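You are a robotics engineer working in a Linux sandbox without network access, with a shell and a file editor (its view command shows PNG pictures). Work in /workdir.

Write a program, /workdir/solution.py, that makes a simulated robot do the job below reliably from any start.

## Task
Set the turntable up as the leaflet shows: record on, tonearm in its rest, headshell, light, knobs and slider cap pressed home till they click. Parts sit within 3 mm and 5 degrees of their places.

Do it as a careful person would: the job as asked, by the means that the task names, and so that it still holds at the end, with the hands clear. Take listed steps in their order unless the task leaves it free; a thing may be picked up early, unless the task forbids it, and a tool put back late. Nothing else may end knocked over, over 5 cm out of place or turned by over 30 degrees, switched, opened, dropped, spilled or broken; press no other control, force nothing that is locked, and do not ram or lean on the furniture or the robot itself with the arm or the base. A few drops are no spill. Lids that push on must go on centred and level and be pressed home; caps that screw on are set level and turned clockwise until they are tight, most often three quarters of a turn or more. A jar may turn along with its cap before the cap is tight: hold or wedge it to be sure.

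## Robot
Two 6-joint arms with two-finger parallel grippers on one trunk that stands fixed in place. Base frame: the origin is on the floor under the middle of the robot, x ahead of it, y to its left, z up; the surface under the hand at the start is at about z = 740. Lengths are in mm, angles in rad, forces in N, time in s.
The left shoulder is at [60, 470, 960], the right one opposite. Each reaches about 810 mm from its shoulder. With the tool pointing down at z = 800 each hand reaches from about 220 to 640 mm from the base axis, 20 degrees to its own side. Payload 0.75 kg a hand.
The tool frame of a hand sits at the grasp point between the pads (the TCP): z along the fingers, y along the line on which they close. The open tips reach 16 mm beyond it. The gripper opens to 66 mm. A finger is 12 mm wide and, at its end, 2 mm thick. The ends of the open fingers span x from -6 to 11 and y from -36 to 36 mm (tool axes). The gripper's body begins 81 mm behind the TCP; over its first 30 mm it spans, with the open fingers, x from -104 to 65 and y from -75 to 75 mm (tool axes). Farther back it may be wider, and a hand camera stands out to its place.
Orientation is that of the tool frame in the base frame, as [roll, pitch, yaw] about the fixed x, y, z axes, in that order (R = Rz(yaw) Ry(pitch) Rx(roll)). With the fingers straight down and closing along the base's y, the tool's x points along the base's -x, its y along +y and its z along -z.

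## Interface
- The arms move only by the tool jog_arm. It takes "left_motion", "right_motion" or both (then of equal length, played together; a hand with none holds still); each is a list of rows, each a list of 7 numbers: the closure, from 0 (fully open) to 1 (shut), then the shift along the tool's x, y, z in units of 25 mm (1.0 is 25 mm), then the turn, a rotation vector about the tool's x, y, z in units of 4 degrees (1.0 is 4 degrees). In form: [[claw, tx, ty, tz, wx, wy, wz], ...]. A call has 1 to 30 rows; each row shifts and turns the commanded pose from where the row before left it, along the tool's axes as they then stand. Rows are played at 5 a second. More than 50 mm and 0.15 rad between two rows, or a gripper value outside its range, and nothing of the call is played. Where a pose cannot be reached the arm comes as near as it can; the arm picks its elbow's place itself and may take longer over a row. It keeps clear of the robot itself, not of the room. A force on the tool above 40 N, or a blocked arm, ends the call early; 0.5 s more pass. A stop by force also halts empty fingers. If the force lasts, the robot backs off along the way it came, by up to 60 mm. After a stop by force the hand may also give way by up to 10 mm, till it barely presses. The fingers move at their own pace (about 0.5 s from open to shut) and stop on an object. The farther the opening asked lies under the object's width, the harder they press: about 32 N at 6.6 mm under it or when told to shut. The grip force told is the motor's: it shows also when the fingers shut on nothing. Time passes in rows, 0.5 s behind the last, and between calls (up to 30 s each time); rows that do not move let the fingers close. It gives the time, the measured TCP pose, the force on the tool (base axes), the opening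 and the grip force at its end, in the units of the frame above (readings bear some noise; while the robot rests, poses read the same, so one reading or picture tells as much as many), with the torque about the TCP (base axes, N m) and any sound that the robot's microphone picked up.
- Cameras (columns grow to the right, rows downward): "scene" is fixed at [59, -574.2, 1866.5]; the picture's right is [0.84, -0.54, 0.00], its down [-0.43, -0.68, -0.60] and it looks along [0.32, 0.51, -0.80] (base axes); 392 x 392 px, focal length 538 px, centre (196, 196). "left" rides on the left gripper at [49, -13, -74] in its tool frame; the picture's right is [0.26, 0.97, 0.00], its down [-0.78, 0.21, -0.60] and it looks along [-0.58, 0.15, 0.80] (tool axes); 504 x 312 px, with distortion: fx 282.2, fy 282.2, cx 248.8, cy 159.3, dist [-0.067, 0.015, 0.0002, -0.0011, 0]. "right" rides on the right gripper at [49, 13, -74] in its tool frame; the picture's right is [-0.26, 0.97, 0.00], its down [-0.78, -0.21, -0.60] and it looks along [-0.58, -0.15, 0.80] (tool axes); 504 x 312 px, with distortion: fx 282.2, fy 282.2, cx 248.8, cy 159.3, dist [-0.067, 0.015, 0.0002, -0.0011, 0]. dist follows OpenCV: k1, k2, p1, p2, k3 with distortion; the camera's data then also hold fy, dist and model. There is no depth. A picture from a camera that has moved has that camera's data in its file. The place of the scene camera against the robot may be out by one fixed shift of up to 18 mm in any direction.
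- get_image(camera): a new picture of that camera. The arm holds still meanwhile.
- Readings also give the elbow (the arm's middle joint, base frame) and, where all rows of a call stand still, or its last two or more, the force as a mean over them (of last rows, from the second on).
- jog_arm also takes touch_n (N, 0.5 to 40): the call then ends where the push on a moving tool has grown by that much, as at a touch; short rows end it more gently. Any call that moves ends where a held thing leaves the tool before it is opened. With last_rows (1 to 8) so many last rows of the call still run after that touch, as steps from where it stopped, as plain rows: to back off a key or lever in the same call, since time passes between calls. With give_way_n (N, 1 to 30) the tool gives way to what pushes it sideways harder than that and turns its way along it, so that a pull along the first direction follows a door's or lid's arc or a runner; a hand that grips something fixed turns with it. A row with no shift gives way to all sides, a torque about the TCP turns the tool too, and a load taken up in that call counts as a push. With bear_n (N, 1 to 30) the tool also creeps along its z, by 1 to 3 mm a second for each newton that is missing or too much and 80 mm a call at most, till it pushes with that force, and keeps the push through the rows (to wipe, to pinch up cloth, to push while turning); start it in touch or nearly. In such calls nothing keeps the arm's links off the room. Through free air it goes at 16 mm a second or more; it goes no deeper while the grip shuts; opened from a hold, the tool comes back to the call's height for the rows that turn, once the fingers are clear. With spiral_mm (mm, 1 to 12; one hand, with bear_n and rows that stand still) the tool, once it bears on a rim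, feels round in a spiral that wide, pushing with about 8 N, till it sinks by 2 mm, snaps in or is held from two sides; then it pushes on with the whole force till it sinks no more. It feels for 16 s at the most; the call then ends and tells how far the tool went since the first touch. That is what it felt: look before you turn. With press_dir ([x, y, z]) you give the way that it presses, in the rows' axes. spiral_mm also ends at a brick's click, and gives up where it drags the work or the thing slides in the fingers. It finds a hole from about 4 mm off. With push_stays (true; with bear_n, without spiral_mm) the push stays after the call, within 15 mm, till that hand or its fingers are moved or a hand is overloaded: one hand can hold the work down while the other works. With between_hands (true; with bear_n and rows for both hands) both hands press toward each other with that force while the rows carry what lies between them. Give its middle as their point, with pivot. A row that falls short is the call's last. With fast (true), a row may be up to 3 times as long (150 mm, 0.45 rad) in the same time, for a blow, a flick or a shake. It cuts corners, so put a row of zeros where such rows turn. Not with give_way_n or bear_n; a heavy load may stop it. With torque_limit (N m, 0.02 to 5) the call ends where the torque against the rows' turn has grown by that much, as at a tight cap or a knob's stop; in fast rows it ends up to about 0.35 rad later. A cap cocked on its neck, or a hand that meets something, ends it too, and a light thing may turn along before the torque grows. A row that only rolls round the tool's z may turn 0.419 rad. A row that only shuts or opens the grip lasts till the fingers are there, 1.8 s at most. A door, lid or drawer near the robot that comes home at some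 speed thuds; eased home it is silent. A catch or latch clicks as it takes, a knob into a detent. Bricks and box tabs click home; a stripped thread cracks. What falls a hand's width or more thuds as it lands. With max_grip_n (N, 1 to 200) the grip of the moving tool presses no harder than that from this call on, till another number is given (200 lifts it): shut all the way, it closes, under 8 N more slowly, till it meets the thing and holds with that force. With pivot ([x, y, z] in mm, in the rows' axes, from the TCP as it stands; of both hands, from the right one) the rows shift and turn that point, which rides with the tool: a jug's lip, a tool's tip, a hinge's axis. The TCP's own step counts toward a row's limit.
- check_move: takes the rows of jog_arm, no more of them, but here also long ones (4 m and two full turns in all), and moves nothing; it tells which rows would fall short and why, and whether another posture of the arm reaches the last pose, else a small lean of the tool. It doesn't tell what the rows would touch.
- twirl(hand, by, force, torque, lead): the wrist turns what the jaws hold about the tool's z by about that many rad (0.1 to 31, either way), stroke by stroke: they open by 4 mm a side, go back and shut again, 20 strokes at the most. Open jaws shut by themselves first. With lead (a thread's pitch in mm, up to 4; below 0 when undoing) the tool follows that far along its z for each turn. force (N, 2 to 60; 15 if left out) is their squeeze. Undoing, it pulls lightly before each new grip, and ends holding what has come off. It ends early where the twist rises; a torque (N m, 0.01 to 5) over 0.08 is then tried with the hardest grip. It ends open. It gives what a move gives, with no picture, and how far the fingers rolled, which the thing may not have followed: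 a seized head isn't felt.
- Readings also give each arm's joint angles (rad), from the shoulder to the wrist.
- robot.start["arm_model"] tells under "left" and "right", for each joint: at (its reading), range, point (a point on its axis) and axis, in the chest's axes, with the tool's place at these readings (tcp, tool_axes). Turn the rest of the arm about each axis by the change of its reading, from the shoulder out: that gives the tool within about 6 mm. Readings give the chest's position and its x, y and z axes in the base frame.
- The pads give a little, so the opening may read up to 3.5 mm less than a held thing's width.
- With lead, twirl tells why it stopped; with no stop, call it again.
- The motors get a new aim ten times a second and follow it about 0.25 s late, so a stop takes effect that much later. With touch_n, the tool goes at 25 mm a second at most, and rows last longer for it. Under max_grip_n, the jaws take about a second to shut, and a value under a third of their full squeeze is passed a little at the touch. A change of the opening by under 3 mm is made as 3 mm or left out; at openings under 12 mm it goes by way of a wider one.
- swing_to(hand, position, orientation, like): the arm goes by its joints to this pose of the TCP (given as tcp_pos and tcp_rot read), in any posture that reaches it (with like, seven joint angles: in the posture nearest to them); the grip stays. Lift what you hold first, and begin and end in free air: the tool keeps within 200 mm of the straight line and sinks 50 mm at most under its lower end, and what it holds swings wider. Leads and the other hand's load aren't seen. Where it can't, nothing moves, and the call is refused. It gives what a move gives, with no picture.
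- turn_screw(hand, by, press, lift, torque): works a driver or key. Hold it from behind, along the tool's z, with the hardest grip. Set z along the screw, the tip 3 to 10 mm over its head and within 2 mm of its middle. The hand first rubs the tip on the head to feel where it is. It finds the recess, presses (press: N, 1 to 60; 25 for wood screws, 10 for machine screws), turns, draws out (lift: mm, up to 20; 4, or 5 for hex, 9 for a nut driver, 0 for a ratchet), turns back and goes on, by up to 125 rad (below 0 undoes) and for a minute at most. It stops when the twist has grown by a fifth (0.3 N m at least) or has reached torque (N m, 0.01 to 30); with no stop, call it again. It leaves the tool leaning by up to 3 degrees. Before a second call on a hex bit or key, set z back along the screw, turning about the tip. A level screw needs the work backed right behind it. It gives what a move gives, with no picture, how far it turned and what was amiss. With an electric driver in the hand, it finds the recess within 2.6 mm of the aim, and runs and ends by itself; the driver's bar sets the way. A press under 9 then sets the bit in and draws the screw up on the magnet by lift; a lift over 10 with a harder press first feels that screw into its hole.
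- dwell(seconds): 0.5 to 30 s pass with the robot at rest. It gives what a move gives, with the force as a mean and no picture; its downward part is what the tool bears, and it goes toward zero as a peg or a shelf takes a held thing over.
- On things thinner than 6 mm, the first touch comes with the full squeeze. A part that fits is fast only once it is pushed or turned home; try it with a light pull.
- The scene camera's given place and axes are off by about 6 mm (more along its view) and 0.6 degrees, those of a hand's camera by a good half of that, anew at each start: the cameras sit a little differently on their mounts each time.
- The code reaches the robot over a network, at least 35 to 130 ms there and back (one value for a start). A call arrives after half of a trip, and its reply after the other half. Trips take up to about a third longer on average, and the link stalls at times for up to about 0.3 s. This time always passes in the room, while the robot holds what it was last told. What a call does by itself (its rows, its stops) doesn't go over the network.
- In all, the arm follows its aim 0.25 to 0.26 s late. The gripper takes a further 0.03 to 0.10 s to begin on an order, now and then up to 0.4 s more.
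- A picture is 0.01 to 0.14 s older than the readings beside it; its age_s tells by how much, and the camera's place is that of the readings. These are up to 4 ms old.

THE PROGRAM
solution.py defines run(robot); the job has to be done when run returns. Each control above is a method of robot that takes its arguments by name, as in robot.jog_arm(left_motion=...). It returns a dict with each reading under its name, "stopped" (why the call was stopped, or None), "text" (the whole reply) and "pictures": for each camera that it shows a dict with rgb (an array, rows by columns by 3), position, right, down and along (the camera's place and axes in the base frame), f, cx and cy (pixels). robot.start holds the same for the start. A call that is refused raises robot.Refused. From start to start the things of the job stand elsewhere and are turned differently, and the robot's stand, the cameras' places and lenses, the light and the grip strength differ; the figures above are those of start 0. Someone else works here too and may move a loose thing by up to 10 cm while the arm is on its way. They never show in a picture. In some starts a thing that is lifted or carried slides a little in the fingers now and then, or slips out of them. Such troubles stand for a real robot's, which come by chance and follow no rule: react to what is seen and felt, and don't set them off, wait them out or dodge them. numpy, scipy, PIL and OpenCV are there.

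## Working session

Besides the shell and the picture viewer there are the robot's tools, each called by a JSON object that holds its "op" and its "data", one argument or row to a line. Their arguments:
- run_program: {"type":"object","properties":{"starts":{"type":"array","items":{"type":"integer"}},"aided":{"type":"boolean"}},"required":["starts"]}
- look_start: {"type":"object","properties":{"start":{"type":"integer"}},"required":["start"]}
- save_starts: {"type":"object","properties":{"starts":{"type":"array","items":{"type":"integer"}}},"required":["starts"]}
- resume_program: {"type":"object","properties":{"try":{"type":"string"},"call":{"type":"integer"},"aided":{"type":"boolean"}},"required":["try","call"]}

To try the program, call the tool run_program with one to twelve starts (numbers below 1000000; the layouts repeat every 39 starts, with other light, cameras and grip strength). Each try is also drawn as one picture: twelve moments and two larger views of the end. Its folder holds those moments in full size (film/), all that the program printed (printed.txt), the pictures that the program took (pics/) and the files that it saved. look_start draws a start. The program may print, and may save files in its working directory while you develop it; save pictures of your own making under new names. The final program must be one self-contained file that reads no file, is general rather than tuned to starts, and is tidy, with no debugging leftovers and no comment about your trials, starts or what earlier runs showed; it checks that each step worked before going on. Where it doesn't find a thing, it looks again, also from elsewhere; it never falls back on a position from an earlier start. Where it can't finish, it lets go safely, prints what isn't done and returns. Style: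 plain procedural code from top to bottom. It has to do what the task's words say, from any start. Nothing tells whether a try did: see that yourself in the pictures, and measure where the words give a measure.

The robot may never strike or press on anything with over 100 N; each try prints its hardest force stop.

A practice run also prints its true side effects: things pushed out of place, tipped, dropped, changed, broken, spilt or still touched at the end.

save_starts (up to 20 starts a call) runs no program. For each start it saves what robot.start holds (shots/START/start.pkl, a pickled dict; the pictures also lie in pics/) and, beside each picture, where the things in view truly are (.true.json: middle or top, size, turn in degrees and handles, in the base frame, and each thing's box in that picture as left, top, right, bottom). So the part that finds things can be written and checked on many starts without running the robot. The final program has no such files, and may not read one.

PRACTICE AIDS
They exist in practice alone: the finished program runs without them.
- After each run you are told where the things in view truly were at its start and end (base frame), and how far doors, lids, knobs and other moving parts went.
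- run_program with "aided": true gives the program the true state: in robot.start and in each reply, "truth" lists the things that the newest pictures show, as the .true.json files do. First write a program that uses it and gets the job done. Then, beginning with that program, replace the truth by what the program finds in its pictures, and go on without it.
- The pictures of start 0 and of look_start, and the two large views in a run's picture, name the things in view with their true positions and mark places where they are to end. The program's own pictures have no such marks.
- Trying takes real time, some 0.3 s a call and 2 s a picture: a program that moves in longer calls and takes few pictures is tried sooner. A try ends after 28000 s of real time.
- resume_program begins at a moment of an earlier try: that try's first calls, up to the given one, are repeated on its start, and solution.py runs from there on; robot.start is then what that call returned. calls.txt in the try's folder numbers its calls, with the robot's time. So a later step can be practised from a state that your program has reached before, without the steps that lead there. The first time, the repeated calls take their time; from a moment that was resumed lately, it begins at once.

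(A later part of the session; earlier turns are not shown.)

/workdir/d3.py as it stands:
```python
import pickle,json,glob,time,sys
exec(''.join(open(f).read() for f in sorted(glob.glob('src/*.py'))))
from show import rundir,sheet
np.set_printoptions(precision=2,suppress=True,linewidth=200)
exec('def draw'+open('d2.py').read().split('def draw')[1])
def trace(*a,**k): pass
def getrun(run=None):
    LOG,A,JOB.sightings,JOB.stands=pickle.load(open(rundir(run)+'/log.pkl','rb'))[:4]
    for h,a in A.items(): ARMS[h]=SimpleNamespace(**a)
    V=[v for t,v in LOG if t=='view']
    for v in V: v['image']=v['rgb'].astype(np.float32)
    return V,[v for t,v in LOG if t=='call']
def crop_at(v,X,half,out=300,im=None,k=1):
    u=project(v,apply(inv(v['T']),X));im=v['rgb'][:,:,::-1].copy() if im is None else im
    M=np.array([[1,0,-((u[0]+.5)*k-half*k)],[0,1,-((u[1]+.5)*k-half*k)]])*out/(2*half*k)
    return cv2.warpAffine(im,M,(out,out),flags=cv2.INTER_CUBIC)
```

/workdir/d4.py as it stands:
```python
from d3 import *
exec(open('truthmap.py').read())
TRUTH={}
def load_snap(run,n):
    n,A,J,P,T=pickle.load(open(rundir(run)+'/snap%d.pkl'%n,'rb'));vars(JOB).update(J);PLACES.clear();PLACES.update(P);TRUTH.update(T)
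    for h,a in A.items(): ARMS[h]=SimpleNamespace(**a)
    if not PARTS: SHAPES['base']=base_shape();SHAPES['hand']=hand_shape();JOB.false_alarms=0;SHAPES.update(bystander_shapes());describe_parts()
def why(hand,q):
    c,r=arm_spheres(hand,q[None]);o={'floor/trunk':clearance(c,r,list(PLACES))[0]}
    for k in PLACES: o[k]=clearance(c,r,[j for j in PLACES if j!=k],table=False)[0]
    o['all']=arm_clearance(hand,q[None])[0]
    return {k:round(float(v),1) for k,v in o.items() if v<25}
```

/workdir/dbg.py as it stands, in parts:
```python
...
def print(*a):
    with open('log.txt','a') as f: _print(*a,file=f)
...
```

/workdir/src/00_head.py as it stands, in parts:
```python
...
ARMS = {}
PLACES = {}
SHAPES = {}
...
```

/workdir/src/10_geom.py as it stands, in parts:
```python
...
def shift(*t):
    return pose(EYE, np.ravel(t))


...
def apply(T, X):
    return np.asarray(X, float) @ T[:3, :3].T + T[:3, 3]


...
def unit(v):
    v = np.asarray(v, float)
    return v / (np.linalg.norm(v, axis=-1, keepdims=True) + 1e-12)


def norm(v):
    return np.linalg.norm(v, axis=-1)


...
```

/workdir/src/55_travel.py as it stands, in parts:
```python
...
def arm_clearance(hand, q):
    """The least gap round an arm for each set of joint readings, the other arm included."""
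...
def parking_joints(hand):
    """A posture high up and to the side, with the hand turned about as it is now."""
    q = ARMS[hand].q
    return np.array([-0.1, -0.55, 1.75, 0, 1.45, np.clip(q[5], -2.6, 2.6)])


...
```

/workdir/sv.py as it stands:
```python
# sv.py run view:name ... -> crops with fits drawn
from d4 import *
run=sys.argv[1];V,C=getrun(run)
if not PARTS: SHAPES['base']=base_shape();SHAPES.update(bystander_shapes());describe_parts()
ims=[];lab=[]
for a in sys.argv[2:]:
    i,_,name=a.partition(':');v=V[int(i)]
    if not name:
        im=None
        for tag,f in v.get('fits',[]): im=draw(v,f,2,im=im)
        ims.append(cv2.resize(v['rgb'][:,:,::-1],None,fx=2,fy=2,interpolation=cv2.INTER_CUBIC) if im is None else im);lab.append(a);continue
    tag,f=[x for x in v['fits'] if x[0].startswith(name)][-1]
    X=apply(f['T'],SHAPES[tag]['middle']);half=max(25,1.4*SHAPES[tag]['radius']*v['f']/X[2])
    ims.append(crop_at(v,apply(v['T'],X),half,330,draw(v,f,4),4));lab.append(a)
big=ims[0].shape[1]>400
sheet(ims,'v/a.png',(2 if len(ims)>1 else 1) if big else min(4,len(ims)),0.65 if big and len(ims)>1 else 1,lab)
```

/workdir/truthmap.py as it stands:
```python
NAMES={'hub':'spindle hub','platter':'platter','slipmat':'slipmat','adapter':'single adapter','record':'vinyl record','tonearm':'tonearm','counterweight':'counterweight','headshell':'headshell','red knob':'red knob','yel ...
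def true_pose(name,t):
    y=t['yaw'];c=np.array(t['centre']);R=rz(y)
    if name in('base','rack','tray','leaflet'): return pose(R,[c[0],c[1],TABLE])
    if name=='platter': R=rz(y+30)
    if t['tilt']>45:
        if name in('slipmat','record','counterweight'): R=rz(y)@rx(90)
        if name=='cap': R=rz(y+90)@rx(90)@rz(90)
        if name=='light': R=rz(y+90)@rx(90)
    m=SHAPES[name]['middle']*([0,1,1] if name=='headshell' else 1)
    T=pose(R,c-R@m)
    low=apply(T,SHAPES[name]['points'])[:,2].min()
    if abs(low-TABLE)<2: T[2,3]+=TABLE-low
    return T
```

View /workdir/runs/044_start221/film.png

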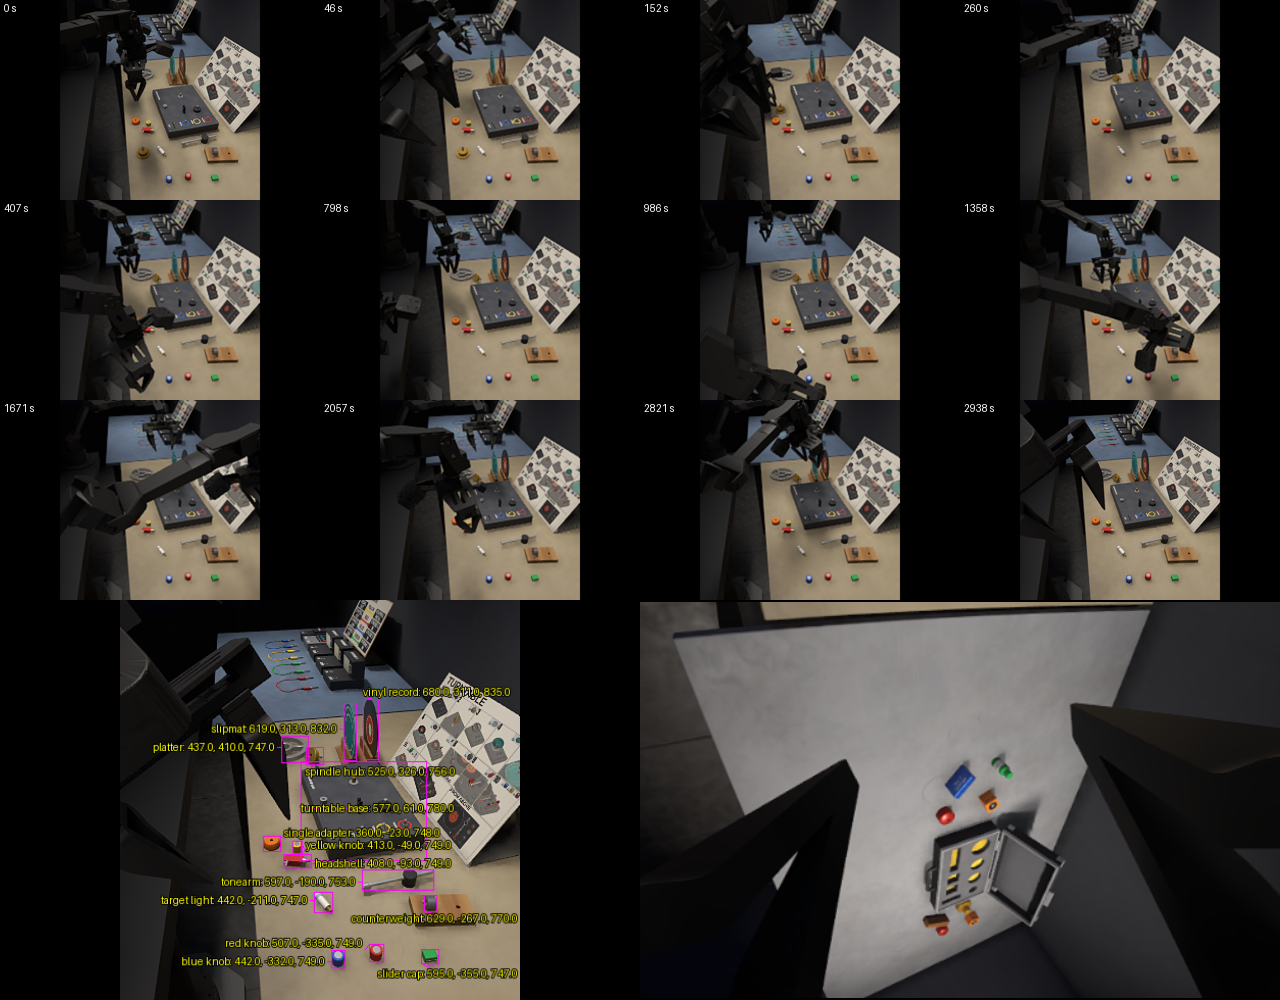

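```bash
cd /workdir; cat src/20_shapes.py src/27_parts.py
```

```text
# ---------------------------------------------------------------- shapes
# A shape is a list of convex solids and printed lines. Each is cut into short edges that carry
# the normals of the faces beside them, a point on their inner side and the colour found there.

def cut_edges(a, b, na, nb, inner, colour, weight, printed):
    count = np.ceil(norm(b - a) / np.clip(norm(b - a) / 40, 1.5, 6)).astype(int)
    i = np.repeat(np.arange(len(a)), count)
    along = ((np.arange(len(i)) - np.repeat(np.cumsum(count) - count, count) + 0.5) / count[i])[:, None]
    return dict(mid=a[i] + along * (b - a)[i], run=((b - a) / count[:, None])[i], na=na[i], nb=nb[i],
                inner=np.broadcast_to(inner, a.shape)[i], colour=np.full(len(i), COLOURS.index(colour)),
                weight=np.full(len(i), float(weight)), printed=np.full(len(i), printed))


def solid(points, colour, weight=1.0, T=np.eye(4), rounded=False):
    """The hull of points given in frame T. Its bounds are a box there, or a cylinder about z if rounded."""
    low, high = np.min(points, 0), np.max(points, 0)
    bounds = inv(T @ shift((low + high) / 2)), (high - low) / 2, rounded * (high - low)[:2].min() / 2
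    points = apply(T, points)
    hull = ConvexHull(points)
    face, corner = np.nonzero(hull.neighbors > np.arange(len(hull.simplices))[:, None])
    na, nb = hull.equations[face, :3], hull.equations[hull.neighbors[face, corner], :3]
    bent = (na * nb).sum(1) < 0.99999
    a, b = (points[hull.simplices[face, (corner + k) % 3]][bent] for k in (1, 2))
    middle = points.mean(0)
    return dict(edges=cut_edges(a, b, na[bent], nb[bent], middle, colour, weight, False), points=points,
                planes=np.unique(hull.equations.round(5), axis=0), middle=middle,
                radius=norm(points - middle).max(), bounds=bounds, colour=colour)


def circle_points(r, z):
    a = np.linspace(0, 2 * np.pi, int(np.clip(4 * r, 24, 120)), endpoint=False)
    return np.c_[r * np.cos(a), r * np.sin(a), np.full(len(a), float(z))]


def turned(profile, colour, T=np.eye(4), weight=1.0):
    """A solid of revolution about z, from (radius, height) pairs."""
    widest = max(r for r, _ in profile)
    ring = circle_points(widest, 0) / widest
    return solid(np.vstack([ring * r + [0, 0, z] for r, z in profile]), colour, weight, T, rounded=True)


def rod(r, z0, z1, colour, T=np.eye(4), ends=(0, 0), weight=1.0):
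    """A cylinder about z, with chamfers of the given sizes at its two ends."""
    profile = {(r - ends[0], z0), (r, z0 + ends[0]), (r, z1 - ends[1]), (r - ends[1], z1)}
    return turned(sorted(profile), colour, T, weight)


def block(low, high, colour, fillet=0.0, weight=1.0, T=np.eye(4)):
    low, high = np.array(low, float), np.array(high, float)
    signs = np.array(list(product((-1, 1), repeat=3)))
    ball = unit([v for v in product(range(3), repeat=3) if max(v) == 2]) if fillet else np.zeros((1, 3))
    points = (low + high) / 2 + signs[:, None] * ((high - low) / 2 - fillet + fillet * ball)
    return solid(points.reshape(-1, 3), colour, weight, T)


def printed_lines(a, b, inner, facing, colour, weight=1.0):
    a, b = np.array(a, float), np.array(b, float)
    facing = np.broadcast_to(np.array(facing, float), a.shape)
    return dict(edges=cut_edges(a, b, facing, facing, inner, colour, weight, True))


def printed_circle(r, z, colour, T=np.eye(4), hole=False, facing=1, weight=1.0):
    """A circle on a face across z; the colour lies inside it, or outside if it is a hole."""
    ring = circle_points(r, z)
    inner = apply(T, ring * [1.5, 1.5, 1] if hole else ring * [0.5, 0.5, 1])
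    return printed_lines(apply(T, ring), apply(T, np.roll(ring, 1, 0)), inner, facing * T[:3, 2], colour, weight)


def printed_box(half_x, half_y, z, colour, T=np.eye(4), facing=1, weight=1.0):
    corners = apply(T, [(half_x, half_y, z), (-half_x, half_y, z), (-half_x, -half_y, z), (half_x, -half_y, z)])
    return printed_lines(corners, np.roll(corners, 1, 0), corners.mean(0), facing * T[:3, 2], colour, weight)


def shape(pieces, paint=None, painted=None, order=1, rests=(EYE,)):
    """A shape whose first solids have the paint. It looks the same after 1 / order of a turn about z."""
    edges = {key: np.concatenate([p["edges"][key] for p in pieces]) for key in pieces[0]["edges"]}
    edges["piece"] = np.concatenate([np.full(len(p["edges"]["mid"]), i) for i, p in enumerate(pieces)])
    solids = [p for p in pieces if "planes" in p]
    points = np.vstack([s["points"] for s in solids])
    middle = (points.min(0) + points.max(0)) / 2
    return dict(edges=edges, solids=solids, points=points, middle=middle, radius=norm(points - middle).max(), order=order,
                paint=paint, painted=np.vstack([s["points"] for s in solids[:painted]]),
                rests=[pose(R, [0, 0, -(points @ R[2]).min()]) for R in rests])


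def only_edges(piece, wanted):
    """The piece, of which only the edges at the wanted places are looked for."""
    piece["edges"]["weight"] *= wanted(*piece["edges"]["mid"].T)
    return piece


def distance_to(s, X):
    """The signed distance of points from the bounds of a solid."""
    T, half, corner = s["bounds"]
    d = np.abs(apply(T, X)) - half
    flat = d[:, :2] + corner
    across = norm(np.maximum(flat, 0)) + np.minimum(flat.max(1), 0) - corner
    return np.hypot(np.maximum(across, 0), np.maximum(d[:, 2], 0)) + np.minimum(np.maximum(across, d[:, 2]), 0)


def hidden(X, eye, solids, margin):
    """Which points are cut off from the eye by the solids, grown by the margin."""
    out = np.zeros(len(X), bool)
    ray = X - eye
    square = (ray * ray).sum(1)
    for s in solids:
        to = s["middle"] - eye
        near = norm(np.clip(ray @ to / square, 0, 1)[:, None] * ray - to) < s["radius"] + 2 * max(margin, 0)
        near = np.flatnonzero(near & ~out)
        if len(near):
            slope = ray[near] @ s["planes"][:, :3].T
            height = s["planes"][:, :3] @ eye + s["planes"][:, 3] - margin
            t = -height / np.where(np.abs(slope) < 1e-9, 1e-9, slope)
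            enter = np.where(slope <= -1e-9, t, 0).max(1)
            leave = np.where(slope > -1e-9, t, 1).min(1)
            out[near] = np.maximum(enter, 0) < np.minimum(leave, 1)
    return out


# ---------------------------------------------------------------- the parts
# Each part's frame has z up as the part is to sit; the counterweight's z is its bore.

def grips(point, closing, approach, width, reach, tilts=np.arange(-180, 180, 7.5), sides=(1, -1), cost=0.0):
    """Ways to hold a part at a point: the fingertips reach so far beyond it, tilted about the closing line."""
    found = []
    for tilt, side in product(tilts, sides):
        y, z = side * unit(closing), rot(unit(closing) * np.radians(tilt)) @ approach
        R = np.c_[np.cross(y, z), y, z]
        found.append((pose(R, point - R @ (TIP - [0, 0, reach])), width, cost))
    return found


def add_part(name, paint, pieces, holds, seat, engaged, way=-UP, order=1, flips=False, rests=(EYE,), clicks=False,
             hover=12, nose=(0, 0, 0), host=None, painted=None):
    """Notes a part, which is pushed home the given way."""
    form = SHAPES[name] = shape(pieces, paint, painted, order, rests)
    turns = [pose(rz(360 * k / order)) for k in range(order)]
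    turns += [T @ shift(form["middle"]) @ pose(rx(180)) @ shift(-form["middle"]) for T in turns if flips]
    tools, widths, costs = map(np.array, zip(*holds))
    PARTS[name] = SimpleNamespace(
        holds=tools, widths=widths, costs=costs, turns=np.array(turns), round=order > 6, seat=seat,
        engaged=engaged, way=np.array(way, float), clicks=clicks, hover=hover, nose=nose, host=host)


def platter_pieces():
    pieces = [dict(edges=only_edges(rod(75, 0, 14.7, "any"), lambda x, y, z: z < 14)["edges"])]
    for inner, outer, count in ((62, 75, 24), (19.4, 27.7, 12)):
        pieces += [printed_circle(outer, 15, "any"), printed_circle(inner, 15, "any", hole=True)]
        half = inner * np.tan(np.pi / count)
        pieces += [block((inner, -half, 0), (outer - 0.6, half, 15), "any", weight=0, T=pose(rz(360 * k / count)))
                   for k in range(count)]
    return pieces + [only_edges(block((27, -5.4, 0), (62.5, 5.4, 14.8), "any", weight=2, T=pose(rz(angle))),
                                lambda x, y, z: np.abs(np.hypot(x, y) - 45) < 16) for angle in (0, 120, 240)]


def disc_pieces(radius, colour, circles):
    return [rod(radius, 0, 2, colour)] + [printed_circle(r, z, ink, hole=hole, facing=z - 1)
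                                          for r, ink, hole in circles for z in (0, 2)]


def describe_parts():
    """The parts in the leaflet's order."""
    X, Y, down, lengthwise = EYE[0], EYE[1], -UP, pose(rx(-90))
    post, tube = shift(*POST, DECK + 2), shift(*PIVOT, DECK + 30.8)
    upright = np.arange(-67.5, 68, 7.5)

    add_part("hub", "yellow", [rod(26, 0, 4.4, "gold"), rod(17.9, 4.4, 19, "any", ends=(0, 0.6)), printed_circle(17.3, 19, "any"),
                     rod(3.5, 19, 41.5, "any", ends=(0, 0.6))],
             grips((0, 0, 15.5), Y, down, 36, 5, sides=[1]), post, 16, order=36)
    add_part("platter", "grey", platter_pieces(), grips((0, 0, 9), Y, down, 55.4, 6, np.arange(-15, 53, 7.5)) +
             grips((0, 0, 11), Y, down, 55.4, 5, np.arange(30, 53, 7.5), cost=1.5),
             post @ shift(0, 0, 4), 15, order=3, flips=True, hover=35, host="hub")
    add_part("slipmat", "teal", disc_pieces(83.7, "teal", [(3.6, "teal", True), (50, "light", True), (54.8, "light", False),
                                                   (70.3, "light", True), (75, "light", False)]),
             grips((76, 0, 1), UP, -X, 2, 7, [0], [1]), post @ shift(0, 0, 19), 13, order=36, flips=True, rests=(rx(90), EYE), host="hub")
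    add_part("adapter", "orange", [turned([(18.4, 0), (18.7, 0.3), (18.7, 11), (15.8, 16)], "orange"),
                         printed_circle(15.8, 16, "any"), printed_circle(3.6, 16, "any", hole=True),
                         printed_circle(3.6, 0, "any", hole=True, facing=-1)],
             grips((0, 0, 8), Y, down, 37.4, 4, sides=[1]), post @ shift(0, 0, 21), 21, order=36, host="hub")
    add_part("record", "red", [rod(44, 0, 2, "red", weight=0)] + disc_pieces(87.4, "dark", [(19.3, "red", True), (44, "red", False)]),
             grips((79.5, 0, 1), UP, -X, 2, 7, [0], [1]), post @ shift(0, 0, 21), 11, order=36, flips=True, rests=(rx(90), EYE), host="adapter", painted=1)

    T = shift(0, 0, 19) @ lengthwise
    add_part("tonearm", "grey", [rod(14, 0, 27.1, "any", ends=(0.7, 0.9)), rod(4, -84.2, -13.4, "any", T),
                         rod(6.25, -100, -84.2, "any", T, (0.3, 0.3)), rod(4.5, 13.4, 49, "any", T, (0, 0.5)),
                         printed_circle(3.15, -100, "dark", T, facing=-1, weight=2)],
             [hold for turn in (0, -25, 25) for hold in
              grips((0, 0, 16), rz(turn) @ X, down, 28, 8, upright, cost=abs(turn) / 40)],
             shift(*PIVOT, DECK + 11.8), 15)
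    add_part("counterweight", "odd", [rod(14, -8, 8, "any", ends=(0.6, 0.6))] +
             [printed_circle(4.5, 8 * side, "dark", facing=side) for side in (1, -1)],
             grips((0, 0, 0), Y, X, 28, 5, np.arange(-90, 91, 7.5), [1]), tube @ shift(0, 28, 0) @ lengthwise, 29, way=-Y,
             order=36, flips=True, hover=7, host="tonearm")
    add_part("headshell", "red", [block((-9, -46.2, 2), (9, -6.2, 4.3), "red"), block((-7.8, -41.7, -12.5), (7.8, -11.2, 2), "red"),
                           rod(5.55, -6.2, 0, "any", lengthwise), rod(3, 0, 9.9, "gold", lengthwise, (0, 0.5)),
                           block((9, -40, 3.8), (21.5, -36.7, 4.8), "any")],
             grips((0, -21, -1), X, down, 18, 6, upright), tube @ shift(0, -100, 0), 10, way=Y, clicks=True, hover=8, nose=(0, 10, 0), host="tonearm", painted=2)

    for colour, spot in KNOB_SPOTS.items():
        add_part(colour + " knob", colour, [rod(10.55, 0, 18.8, colour, ends=(0, 0.7)), printed_circle(6.6, 19, colour, hole=True)],
                 grips((0, 0, 11.5), Y, down, 21, 6, sides=[1]) + grips((0, 0, 14), Y, down, 21, 4, upright, [1], 1.5),
                 shift(*spot, DECK + 2.5), 12, order=36, clicks=True)
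    add_part("cap", "green", [block((-7.2, -11.1, 0), (7.2, 11.1, 17), "green", 2.2), printed_box(1.1, 9.1, 17, "light"),
                     printed_box(4.6, 1.25, 0, "dark", facing=-1)],
             grips((0, 0, 9.5), Y, down, 22, 3, sides=[1]) + grips((0, 0, 10), X, down, 14.4, 4, sides=[1]) +
             grips((0, 0, 8.5), UP, X, 17, 3), shift(*TAB, DECK + 2.5), 9.5, order=2, rests=(ry(90), EYE), clicks=True)
    add_part("light", "white", [rod(6.85, 0, 40, "any", ends=(0.5, 0.7)), rod(3, -10.8, 0, "gold", ends=(0.5, 0)),
                       dict(edges=only_edges(rod(6.9, 27.2, 34.3, "blue"), lambda x, y, z: np.abs(z - 30.7) > 3)["edges"])],
             grips((0, 0, 22), Y, down, 13.7, 2.5, sides=[1]) + grips((0, 0, 14.6), UP, X, 51, 2.5, [0], cost=1.5),
             shift(*SOCKET, DECK + 12.2), 11, order=36, rests=(ry(90),), clicks=True, nose=(0, 0, -11), painted=1)

    THINGS.extend([*DISCS, "rack", "tray", "leaflet", *(name for name in PARTS if name not in DISCS)])
    for name in DISCS:
        SHAPES[name]["rests"][0][2, 3] += 8
        STOWAGE.extend((name, "rack", shift(0, y, 0) @ SHAPES[name]["rests"][0]) for y in (-28, 30))
    STOWAGE.append(("counterweight", "tray", shift(0, -25.5, 30) @ lengthwise))
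```

```bash
cd /workdir; python - <<'E'
from d4 import *
V,C=getrun('44_221')
last=None
for c in C:
    if c['n']>140: break
    for t in c['r'].get('truth') or []:
        if t['name'] in('record rack','slipmat') or t['name']=='spindle hub' and c['n']>110:
            k=(t['name'],tuple(t['centre']))
            if k not in globals().setdefault('seen',set()): seen.add(k);print(c['n'],t['name'],t['centre'],t['yaw'],t['tilt'])
print([ (c['n']) for c in C if c['n']<125 and any(t['name']=='slipmat' for t in c['r'].get('truth') or [])])
load_snap('44_221',80)
for k in('rack','slipmat','record'): print(k,apply(PLACES[k],SHAPES[k]['middle']))
a=ARMS['left'];a.width=35;a.held='hub';a.hold=shift(0,0,10)
qs={c['n']:np.delete(c['r']['left_joint angles'],2) for c in C if c['name']!='get_image' and c['n']<126}
ARMS['right'].q=parking_joints('right')
for i,j in((115,118),(118,119),(103,104),(104,105),(79,81)): print(i,j,arm_clearance('left',np.linspace(qs[i],qs[j],16)).round())
E
python sv.py 44_221 35 36 37; 
```

```text
1 slipmat [608.0, 324.0, 832.0] -94.0 90
1 record rack [637.0, 322.0, 760.0] -94.0 0
111 spindle hub [388.0, 62.0, 777.0] -99.0 1
112 spindle hub [388.0, 62.0, 778.0] -99.0 1
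113 spindle hub [396.0, 48.0, 831.0] -102.0 5
114 spindle hub [581.0, 87.0, 850.0] -138.0 0
118 spindle hub [541.0, 340.0, 1070.0] -117.0 1
119 spindle hub [329.0, 494.0, 1167.0] -96.0 2
120 spindle hub [328.0, 494.0, 1167.0] -96.0 3
124 spindle hub [566.0, 284.0, 768.0] -16.0 85
124 slipmat [621.0, 319.0, 832.0] -93.0 89
125 spindle hub [525.0, 326.0, 756.0] 97.0 113
125 slipmat [619.0, 313.0, 832.0] -93.0 90
126 record rack [650.0, 319.0, 760.0] -93.0 0
[1, 2, 3, 4, 5, 6, 7, 8, 9, 10, 11, 12, 13, 14, 15, 16, 17, 18, 19, 20, 21, 22, 23, 24, 25, 26, 27, 28, 29, 30, 31, 32, 33, 34, 35, 36, 37, 38, 39, 40, 41, 42, 43, 44, 45, 46, 47, 48, 49, 50, 51, 52, 53, 54, 55, 56, 57, 58, 59, 60, 61, 62, 63, 64, 65, 66, 67, 68, 69, 70, 71, 72, 73, 74, 75, 76, 77, 78, 79, 80, 81, 82, 83, 84, 85, 86, 87, 88, 89, 90, 91, 92, 93, 94, 95, 96, 97, 98, 99, 100, 101, 102, 103, 104, 105, 106, 107, 108, 109, 110, 111, 112, 113, 114, 115, 116, 117, 118, 119, 120, 121, 122, 123, 124]
rack [635.95 319.7  758.79]
slipmat [606.65 321.14 830.87]
record [663.64 318.38 835.31]
115 118 [13. 30. 30. 30. 30. 30. 30. 30. 30. 30. 30. 30. 30. 30. 30. 30.]
118 119 [30. 30. 30. 30. 30. 30. 30. 30. 30. 30. 30. 30. 30. 30. 30. 30.]
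103 104 [30. 30. 30. 30. 30. 30. 30. 30. 30. 30. 30. 30. 30. 30. 30. 30.]
104 105 [30. 30. 30. 30. 30. 30. 30. 30. 30. 30. 30. 30. 30. 30. 30. 17.]
79 81 [30. 30. 30. 30. 30. 30. 30. 30. 30. 30. 30. 30. 30. 30. 30. 30.]
```

View /workdir/v/a.png

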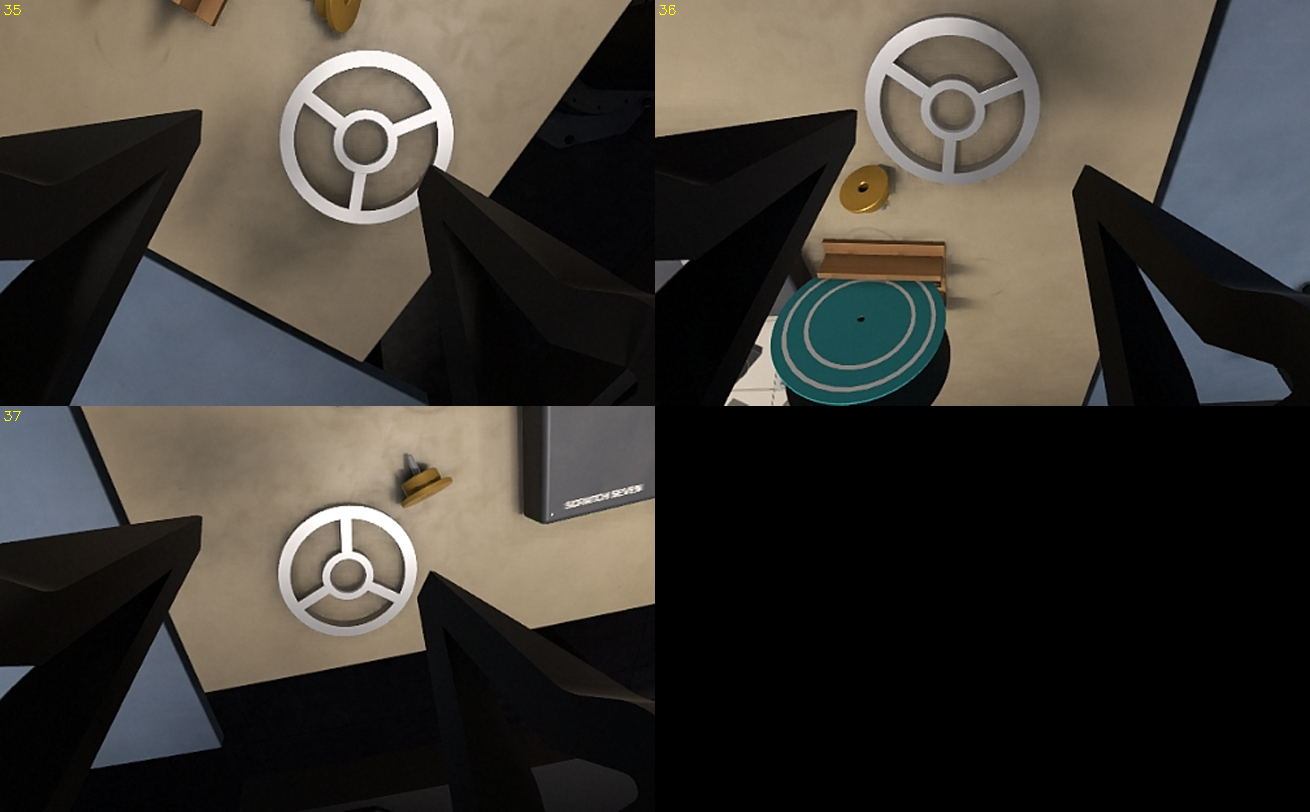

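```bash
cd /workdir; for d in runs/0[34][0-9]_start*; do [ -f $d/log.txt ] && awk -v d=$d '/^SNAP/{p=$3" "$4} /held thing left|has left the fingers/{print d, p, $0}' $d/log.txt | cut -c1-130; done; ls -d runs/0[34][0-9]_start* | wc -l
```

```text
runs/039_start108 platter       call 253 jog_arm stopped in row 7 (left hand): the held thing left the tool; the commanded pose is
runs/039_start89 counterweight       call 350 swing_to stopped (right hand): the held thing left the tool; the commanded pose is n
runs/039_start92 headshell       call 514 jog_arm stopped in row 3 (left hand): the held thing left the tool; the commanded pose i
runs/041_start144 platter       call 131 swing_to stopped (left hand): the held thing left the tool; the commanded pose is now the
runs/041_start147 platter       call 132 swing_to stopped (left hand): the held thing left the tool; the commanded pose is now the
runs/042_start141 hub       call 87 swing_to stopped (left hand): the held thing left the tool; the commanded pose is now the meas
runs/043_start213 platter       call 130 swing_to stopped (left hand): the held thing left the tool; the commanded pose is now the
runs/043_start214 hub       call 99 swing_to stopped (left hand): the held thing left the tool; the commanded pose is now the meas
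runs/043_start214 record       call 251 jog_arm stopped in row 8 (left hand): the held thing left the tool; the commanded pose is 
runs/044_start212 hub       call 85 jog_arm stopped in row 6 (right hand): the held thing left the tool; the commanded pose is now
runs/044_start219 hub       call 90 swing_to stopped (left hand): the held thing left the tool; the commanded pose is now the meas
runs/044_start221 hub       call 124 swing_to heard: thud stopped (left hand): the held thing left the tool; the commanded pose is
92
```

```bash
cd /workdir; cat src/30_fit.py | sed -n 1,200p
```

```text
# ---------------------------------------------------------------- fitting shapes to pictures

def project(view, X):
    z = np.maximum(X[..., 2], 1e-3)
    x, y = X[..., 0] / z, X[..., 1] / z
    k1, k2, p1, p2, _ = view["dist"]
    r2 = np.minimum(x * x + y * y, 4)
    s = 1 + r2 * (k1 + r2 * k2)
    return np.stack([view["f"] * (x * s + 2 * p1 * x * y + p2 * (r2 + 2 * x * x)) + view["cx"],
                     view["fy"] * (y * s + p1 * (r2 + 2 * y * y) + 2 * p2 * x * y) + view["cy"]], -1)


def rays(view, pixels):
    K = np.array([[view["f"], 0, view["cx"]], [0, view["fy"], view["cy"]], [0, 0, 1]])
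    xy = cv2.undistortPoints(np.asarray(pixels, float).reshape(-1, 1, 2), K, view["dist"]).reshape(-1, 2)
    return np.c_[xy, np.ones(len(xy))]


def in_picture(view, pixels, border=2):
    h, w = view["rgb"].shape[:2]
    return ((pixels >= border) & (pixels <= [w - 1 - border, h - 1 - border])).all(-1)


def pick_pixels(image, pixels, way=cv2.INTER_LINEAR):
    maps = pixels.astype(np.float32).reshape(-1, pixels.shape[-2], 2)
    out = cv2.remap(image, maps, None, way, borderMode=cv2.BORDER_REPLICATE)
    return out.reshape(pixels.shape[:-1] + image.shape[2:])


def outline(view, form, T, blockers=(), most=700):
    """Samples of the visible outline of a shape whose pose in the camera's frame is T."""
    e = form["edges"]
    eye = inv(T)[:3, 3]
    sight = eye - e["mid"]
    a, b = (e["na"] * sight).sum(1), (e["nb"] * sight).sum(1)
    i = np.flatnonzero(np.where(e["printed"], a > 0.12 * norm(sight), a * b < 0) & (e["weight"] > 0))
    Y = apply(T, e["mid"][i])
    at = project(view, Y)
    keep = (Y[:, 2] > 15) & in_picture(view, at, 3)
    i, Y, at = i[keep], Y[keep], at[keep]
    run = project(view, Y + e["run"][i] @ T[:3, :3].T) - at
    length = norm(run)
    gap = max(2.0, length.sum() / most)
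    keep = np.diff(np.floor(np.cumsum(length) / gap), prepend=0) > 0
    keep[keep] = ~hidden(e["mid"][i[keep]], eye, form["solids"], -0.25)
    for other, T_other, margin in blockers:
        back = inv(T_other)
        keep[keep] = ~hidden(apply(back, Y[keep]), back[:3, 3], other["solids"], margin)
    i, Y, at, run = i[keep], Y[keep], at[keep], run[keep]
    normal = unit(run[:, ::-1] * [1, -1])
    inward = project(view, Y + 0.2 * unit(e["inner"][i] - e["mid"][i]) @ T[:3, :3].T) - at
    normal *= np.where((inward * normal).sum(1) > 0, -1, 1)[:, None]
    return dict(X=e["mid"][i], at=at, normal=normal, colour=e["colour"][i], piece=e["piece"][i],
                weight=e["weight"][i])


def tint(rgb):
    """Redness, yellowness and the logarithm of brightness."""
    r, g, b = np.moveaxis(np.maximum(rgb, 0), -1, 0)
    level = (r + g + b) / 3 + 25
    return np.stack([(r - g) / level, ((r + g) / 2 - b) / level, np.log(level - 15)], -1)


def edge_score(change, level, tint_change, colour):
    """How much a change of colour, from inside to outside, looks like the edge of that colour."""
    size = norm(change)
    hint = TINTS[colour]
    gate = np.clip(hint[..., 3] - 6 * (tint_change * hint[..., :3]).sum(-1), 0.03, 1)
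    return gate * size / (size + 0.2 * level + 10)


def edge_candidates(view, line, reach):
    """Offsets and scores of the edges that lie across each sample of an outline."""
    s = np.arange(-reach - 1.5, reach + 1.51, 0.5)
    along = line["normal"][:, None, ::-1] * [1, -1]
    at = line["at"][:, None] + s[:, None] * line["normal"][:, None]
    profile = sum(pick_pixels(view["image"], at + k * along, cv2.INTER_CUBIC) for k in (-1, 0, 1)) / 3
    change = (profile[:, 3:-1] + profile[:, 4:] - profile[:, 1:-3] - profile[:, :-4]) * 0.6
    tints = tint(profile)
    score = edge_score(change, norm(profile[:, 2:-2]), tints[:, 4:] - tints[:, :-4], line["colour"][:, None])
    size = norm(change)
    before, here, after = size[:, :-2], size[:, 1:-1], size[:, 2:]
    peak = (here >= before) & (here > after)
    offset = s[3:-3] + 0.25 * (before - after) / np.minimum(before - 2 * here + after, -1e-6) * peak
    return offset, score[:, 1:-1] * peak


def pixel_motion(view, T, X):
    """How the pictures of points move with a small step of their shape."""
    at = project(view, apply(T, X))
    ways = [np.broadcast_to(a, X.shape) for a in EYE] + [np.cross(a, X) for a in EYE]
    return np.stack([(project(view, apply(T, X + 1e-3 * way)) - at) * 1e3 for way in ways], -1)


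def search(view, form, T, spread, blockers=(), tries=2500, keep=1):
    """The best poses near T, drawn at random with the given spread and narrowed down."""
    line = outline(view, form, T, blockers, most=160)
    if len(line["X"]) < 12:
        return [T]
    if "slopes" not in view:
        soft = cv2.GaussianBlur(view["image"], (0, 0), 1.1)
        both = np.dstack([soft, tint(soft)])
        view["slopes"] = 3 * np.gradient(both, axis=1), 3 * np.gradient(both, axis=0), norm(soft)
    dx, dy, level = view["slopes"]
    motion = pixel_motion(view, T, line["X"]) @ spread
    nx, ny = line["normal"].T[:, None, :, None].astype(np.float32)

    def rate(z):
        at = np.rint(line["at"] + np.einsum("nij,kj->kni", motion, z)).astype(int)
        seen = in_picture(view, at)
        u, v = np.moveaxis(at * seen[..., None], -1, 0)
        change = dx[v, u] * nx + dy[v, u] * ny
        score = edge_score(change[..., :3], level[v, u], change[..., 3:], line["colour"])
        return np.where(seen, score, 0.1) @ line["weight"] / line["weight"].sum() - 0.004 * (z * z).sum(1)

    rng = np.random.default_rng(0)
    z = rng.normal(size=(tries, spread.shape[1]))
    score = np.concatenate([rate(part) for part in np.array_split(z, tries // 400 + 1)])
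    best = np.argsort(-score)[:12]
    z, score = z[best], score[best]
    for size in (0.4, 0.25, 0.15, 0.1, 0.05):
        trial = z[:, None] + size * rng.normal(size=(len(z), 30, z.shape[1]))
        trial[:, 0] = z
        rating = rate(trial.reshape(-1, z.shape[1])).reshape(len(z), -1)
        z, score = trial[np.arange(len(z)), rating.argmax(1)], rating.max(1)
    found = []
    for k in np.argsort(-score):
        if all(norm(motion @ (z[k] - other)).mean() > 3 for other in found):
            found.append(z[k])
    return [T @ step_pose(spread @ x) for x in found[:keep]]


def refine(view, form, T, prior, spread, blockers=(), widths=(2.5, 1.2, 0.7)):
    """Draws the shape's outline onto the picture's edges. Steps from the prior pose are spread @ z."""
    z = np.linalg.lstsq(spread, step_of(inv(prior) @ T), rcond=None)[0]
    result = dict(T=T, support=0.0, count=0, evidence=0.0, information=np.zeros((6, 6)))
    for width in widths:
        T = prior @ step_pose(spread @ z)
        line = outline(view, form, T, blockers)
        if len(line["X"]) < 10:
            return dict(result, support=0.0, evidence=0.0)
        offset, score = edge_candidates(view, line, np.ceil(2.5 * width))
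        J = np.einsum("ni,nij->nj", line["normal"], pixel_motion(view, T, line["X"]))
        A, z0, rows = J @ spread, z, np.arange(len(J))
        for w in (width, width, 0.8 * width, 0.7 * width, 0.7 * width):
            miss = offset - (A @ (z - z0))[:, None]
            likely = score ** 2 * np.exp(-0.5 * (miss / w) ** 2)
            best = likely.argmax(1)
            weight = line["weight"] * likely[rows, best] / (likely[rows, best] + 0.06) / (EDGE_NOISE * max(w, 0.6)) ** 2
            z = z + np.linalg.solve((A.T * weight) @ A + np.eye(len(z)), (A.T * weight) @ miss[rows, best] - z)
        hit = (score * (np.abs(offset - (A @ (z - z0))[:, None]) < 1.0)).max(1)
        good = np.clip((hit - 0.1) / 0.2, 0, 1)
        result = dict(T=prior @ step_pose(spread @ z), support=good @ line["weight"] / line["weight"].sum(),
                      count=len(J), evidence=(good - 0.4) @ line["weight"], information=(J.T * weight) @ J,
                      line=line, good=good, miss=miss[rows, best], surprise=norm(z))
    return result


def fit(view, form, T, spread, blockers=(), tries=2500, keep=2):
    """The pose of a shape in the camera's frame, from a guess T that is known to within the spread."""
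    starts = search(view, form, T, spread, blockers, tries, keep)
    return max((refine(view, form, start, T, spread, blockers) for start in starts), key=lambda r: r["evidence"])
```

```bash
cd /workdir; cat > f1.py <<'E'
from d4 import *
load_snap('44_221',80)
from collections import Counter
rng=np.random.default_rng(0)
for name in ['hub','adapter','tonearm','counterweight','headshell','red knob','cap','light']:
    f=SHAPES[name];P=f['points'];lo,hi=P.min(0),P.max(0)
    X=rng.uniform(lo,hi,(200000,3));ins=np.zeros(len(X),bool)
    for s in f['solids']: ins|=((X@s['planes'][:,:3].T+s['planes'][:,3]).max(1)<0)
    c=X[ins].mean(0);Q=P[ConvexHull(P).vertices]-c
    D=unit(rng.normal(size=(400,3)))
    for size in [0.02]*250+[0.005]*60+[0.001]*30:
        T=unit(D[:,None]+size*rng.normal(size=(len(D),12,3)));T[:,0]=D
        h=(T@Q.T).max(-1);D=T[np.arange(len(D)),h.argmin(1)]
    if f['order']>6: D=np.c_[np.hypot(D[:,0],D[:,1]),0*D[:,0],D[:,2]]
    G=[]
    for d in D:
        for g in G:
            if norm(g[0]-d)<0.12: g.append(d);break
        else: G.append([d])
    print(name,c.round(1))
    for g in sorted(G,key=len,reverse=True):
        d=unit(np.mean(g,0))
        if len(g)>8: print('   ',len(g)//4,'%',d.round(2),'tilt %.0f'%np.degrees(np.arccos(-d[2])),'h %.1f'%(Q@d).max())
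E
python f1.py; grep -n "def hand_spheres" -A22 src/25_base.py; grep -n "def finger_shape" -B1 -A14 src/25_base.py | cut -c1-160
```

```text
hub [-0.  -0.   8.7]
    68 % [0.84 0.   0.54] tilt 123 h 20.3
    31 % [ 0.  0. -1.] tilt 0 h 8.7
adapter [-0.1 -0.   7.7]
    39 % [0. 0. 1.] tilt 180 h 8.3
    32 % [ 0.  0. -1.] tilt 0 h 7.7
    29 % [1. 0. 0.] tilt 90 h 18.8
tonearm [ -0.  -11.5  15.2]
    31 % [ 0. -0.  1.] tilt 180 h 11.9
    24 % [ 1.   -0.08  0.  ] tilt 90 h 13.1
    23 % [-0. -0. -1.] tilt 0 h 15.2
    21 % [-1.   -0.08  0.  ] tilt 90 h 13.1
counterweight [0. 0. 0.]
    44 % [ 1.  0. -0.] tilt 90 h 14.0
    30 % [0. 0. 1.] tilt 180 h 8.0
    24 % [ 0.  0. -1.] tilt 0 h 8.0
headshell [  0.1 -24.1  -3.3]
    29 % [-0.02 -0.03  1.  ] tilt 178 h 8.3
    21 % [-0.  0. -1.] tilt 0 h 9.2
    21 % [-1.    0.   -0.08] tilt 85 h 8.6
    15 % [ 0.77  0.   -0.64] tilt 50 h 11.8
    6 % [ 0.91  0.35 -0.23] tilt 77 h 13.6
    6 % [ 0.   -0.96 -0.3 ] tilt 73 h 19.5
red knob [0.  0.  9.4]
    65 % [ 1.  0. -0.] tilt 90 h 10.5
    18 % [ 0.  0. -1.] tilt 0 h 9.4
    16 % [0. 0. 1.] tilt 180 h 9.4
cap [-0.  -0.   8.5]
    23 % [ 1.  0. -0.] tilt 90 h 7.2
    22 % [-1.  0.  0.] tilt 90 h 7.2
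    17 % [-0.  0. -1.] tilt 0 h 8.5
    17 % [0. 0. 1.] tilt 180 h 8.5
    10 % [ 0. -1.  0.] tilt 90 h 11.1
    8 % [0. 1. 0.] tilt 90 h 11.1
light [ 0.   0.  18.7]
    98 % [ 1.  0. -0.] tilt 90 h 6.8
27:def hand_spheres(hand, width):
28-    """Spheres (x, y, z, radius) that cover the hand, with a margin that grows away from the fingertips."""
29-    spheres = []
30-    for z, side in product((16, 12, 8, 3, -3, -10, -18, -27, -36, -45), (-1, 1)):
31-        back = (16 - z) / 61
32-        for x, y in product((-2.1 - 20 * back, 2.9 - 5 * back, 7.9 + 10 * back), (8 * back, 1.7 + 25 * back)):
33-            spheres.append((x, side * (width / 2 + y), z, 0.3 + 4 * back))
34-    spheres += [(x, side * (width / 2 + 17), z, 17) for x, z, side in product((-12, 14), (-56, -74), (-1, 1))]
35-    spheres += [(x, y, -97, 21) for x, y in product((-8, 8), range(-60, 61, 20))]
36-    spheres += [(x, y, -112, 29) for x, y in product((-45, -66, -87), (-6, 6))]
37-    spheres += [(*ARMS[hand].camera[:2, 3], -90, 22), (28, 0, -102, 22)]
38-    spheres += [(0, 0, z, 38) for z in (-130, -165, -200)]
39-    return np.array(spheres, float)
40-
41-
42-def base_shape():
43-    body = block((-160, -110, 0), (160, 110, DECK), "dark", fillet=6.3, weight=0.5)
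44-    pieces = [only_edges(body, lambda x, y, z: z > 12)]
45-    for colour, spot in KNOB_SPOTS.items():
46-        T = shift(*spot, DECK)
47-        pieces += [printed_circle(15.5, 0, colour, T), printed_circle(11.9, 0, colour, T, hole=True),
48-                   rod(2.95, 2, 14.5, "any", T, (0, 0.6), 0.5)]
49-    T = shift(*PIVOT, DECK)
2-
3:def finger_shape(width):
4-    """The two fingers in the tool's frame. Only the edges that stand against the background are looked for."""
5-    pieces = []
6-    for side in (-1, 1):
7-        def across(points):
8-            return (np.array(points) + [0, width / 2, 0]) * [1, side, 1]
9-
10-        def on_outline(x, y, z):
11-            return (z > 15.9) | (z > -30) & ((x > 0) == (side * y - width / 2 > 0.85 + 0.27 * (16 - z)))
12-
13-        corners = [*product((-2.1, 7.9), (0, 1.7), [16]), *product((-24, 20), (6.1, 28.7), [-45])]
14-        pieces.append(only_edges(solid(across(corners), "dark"), on_outline))
15-        ring = circle_points(10, 0)[:, [0, 2, 1]]
16-        boss = [ring + (x, y, z) for x, z in ((17, -50), (19, -66)) for y in (8.5, 28)]
17-        pieces.append(solid(across(np.vstack(boss + [[(-24, 6, -45), (-24, 29, -45)]])), "dark", 0))
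```

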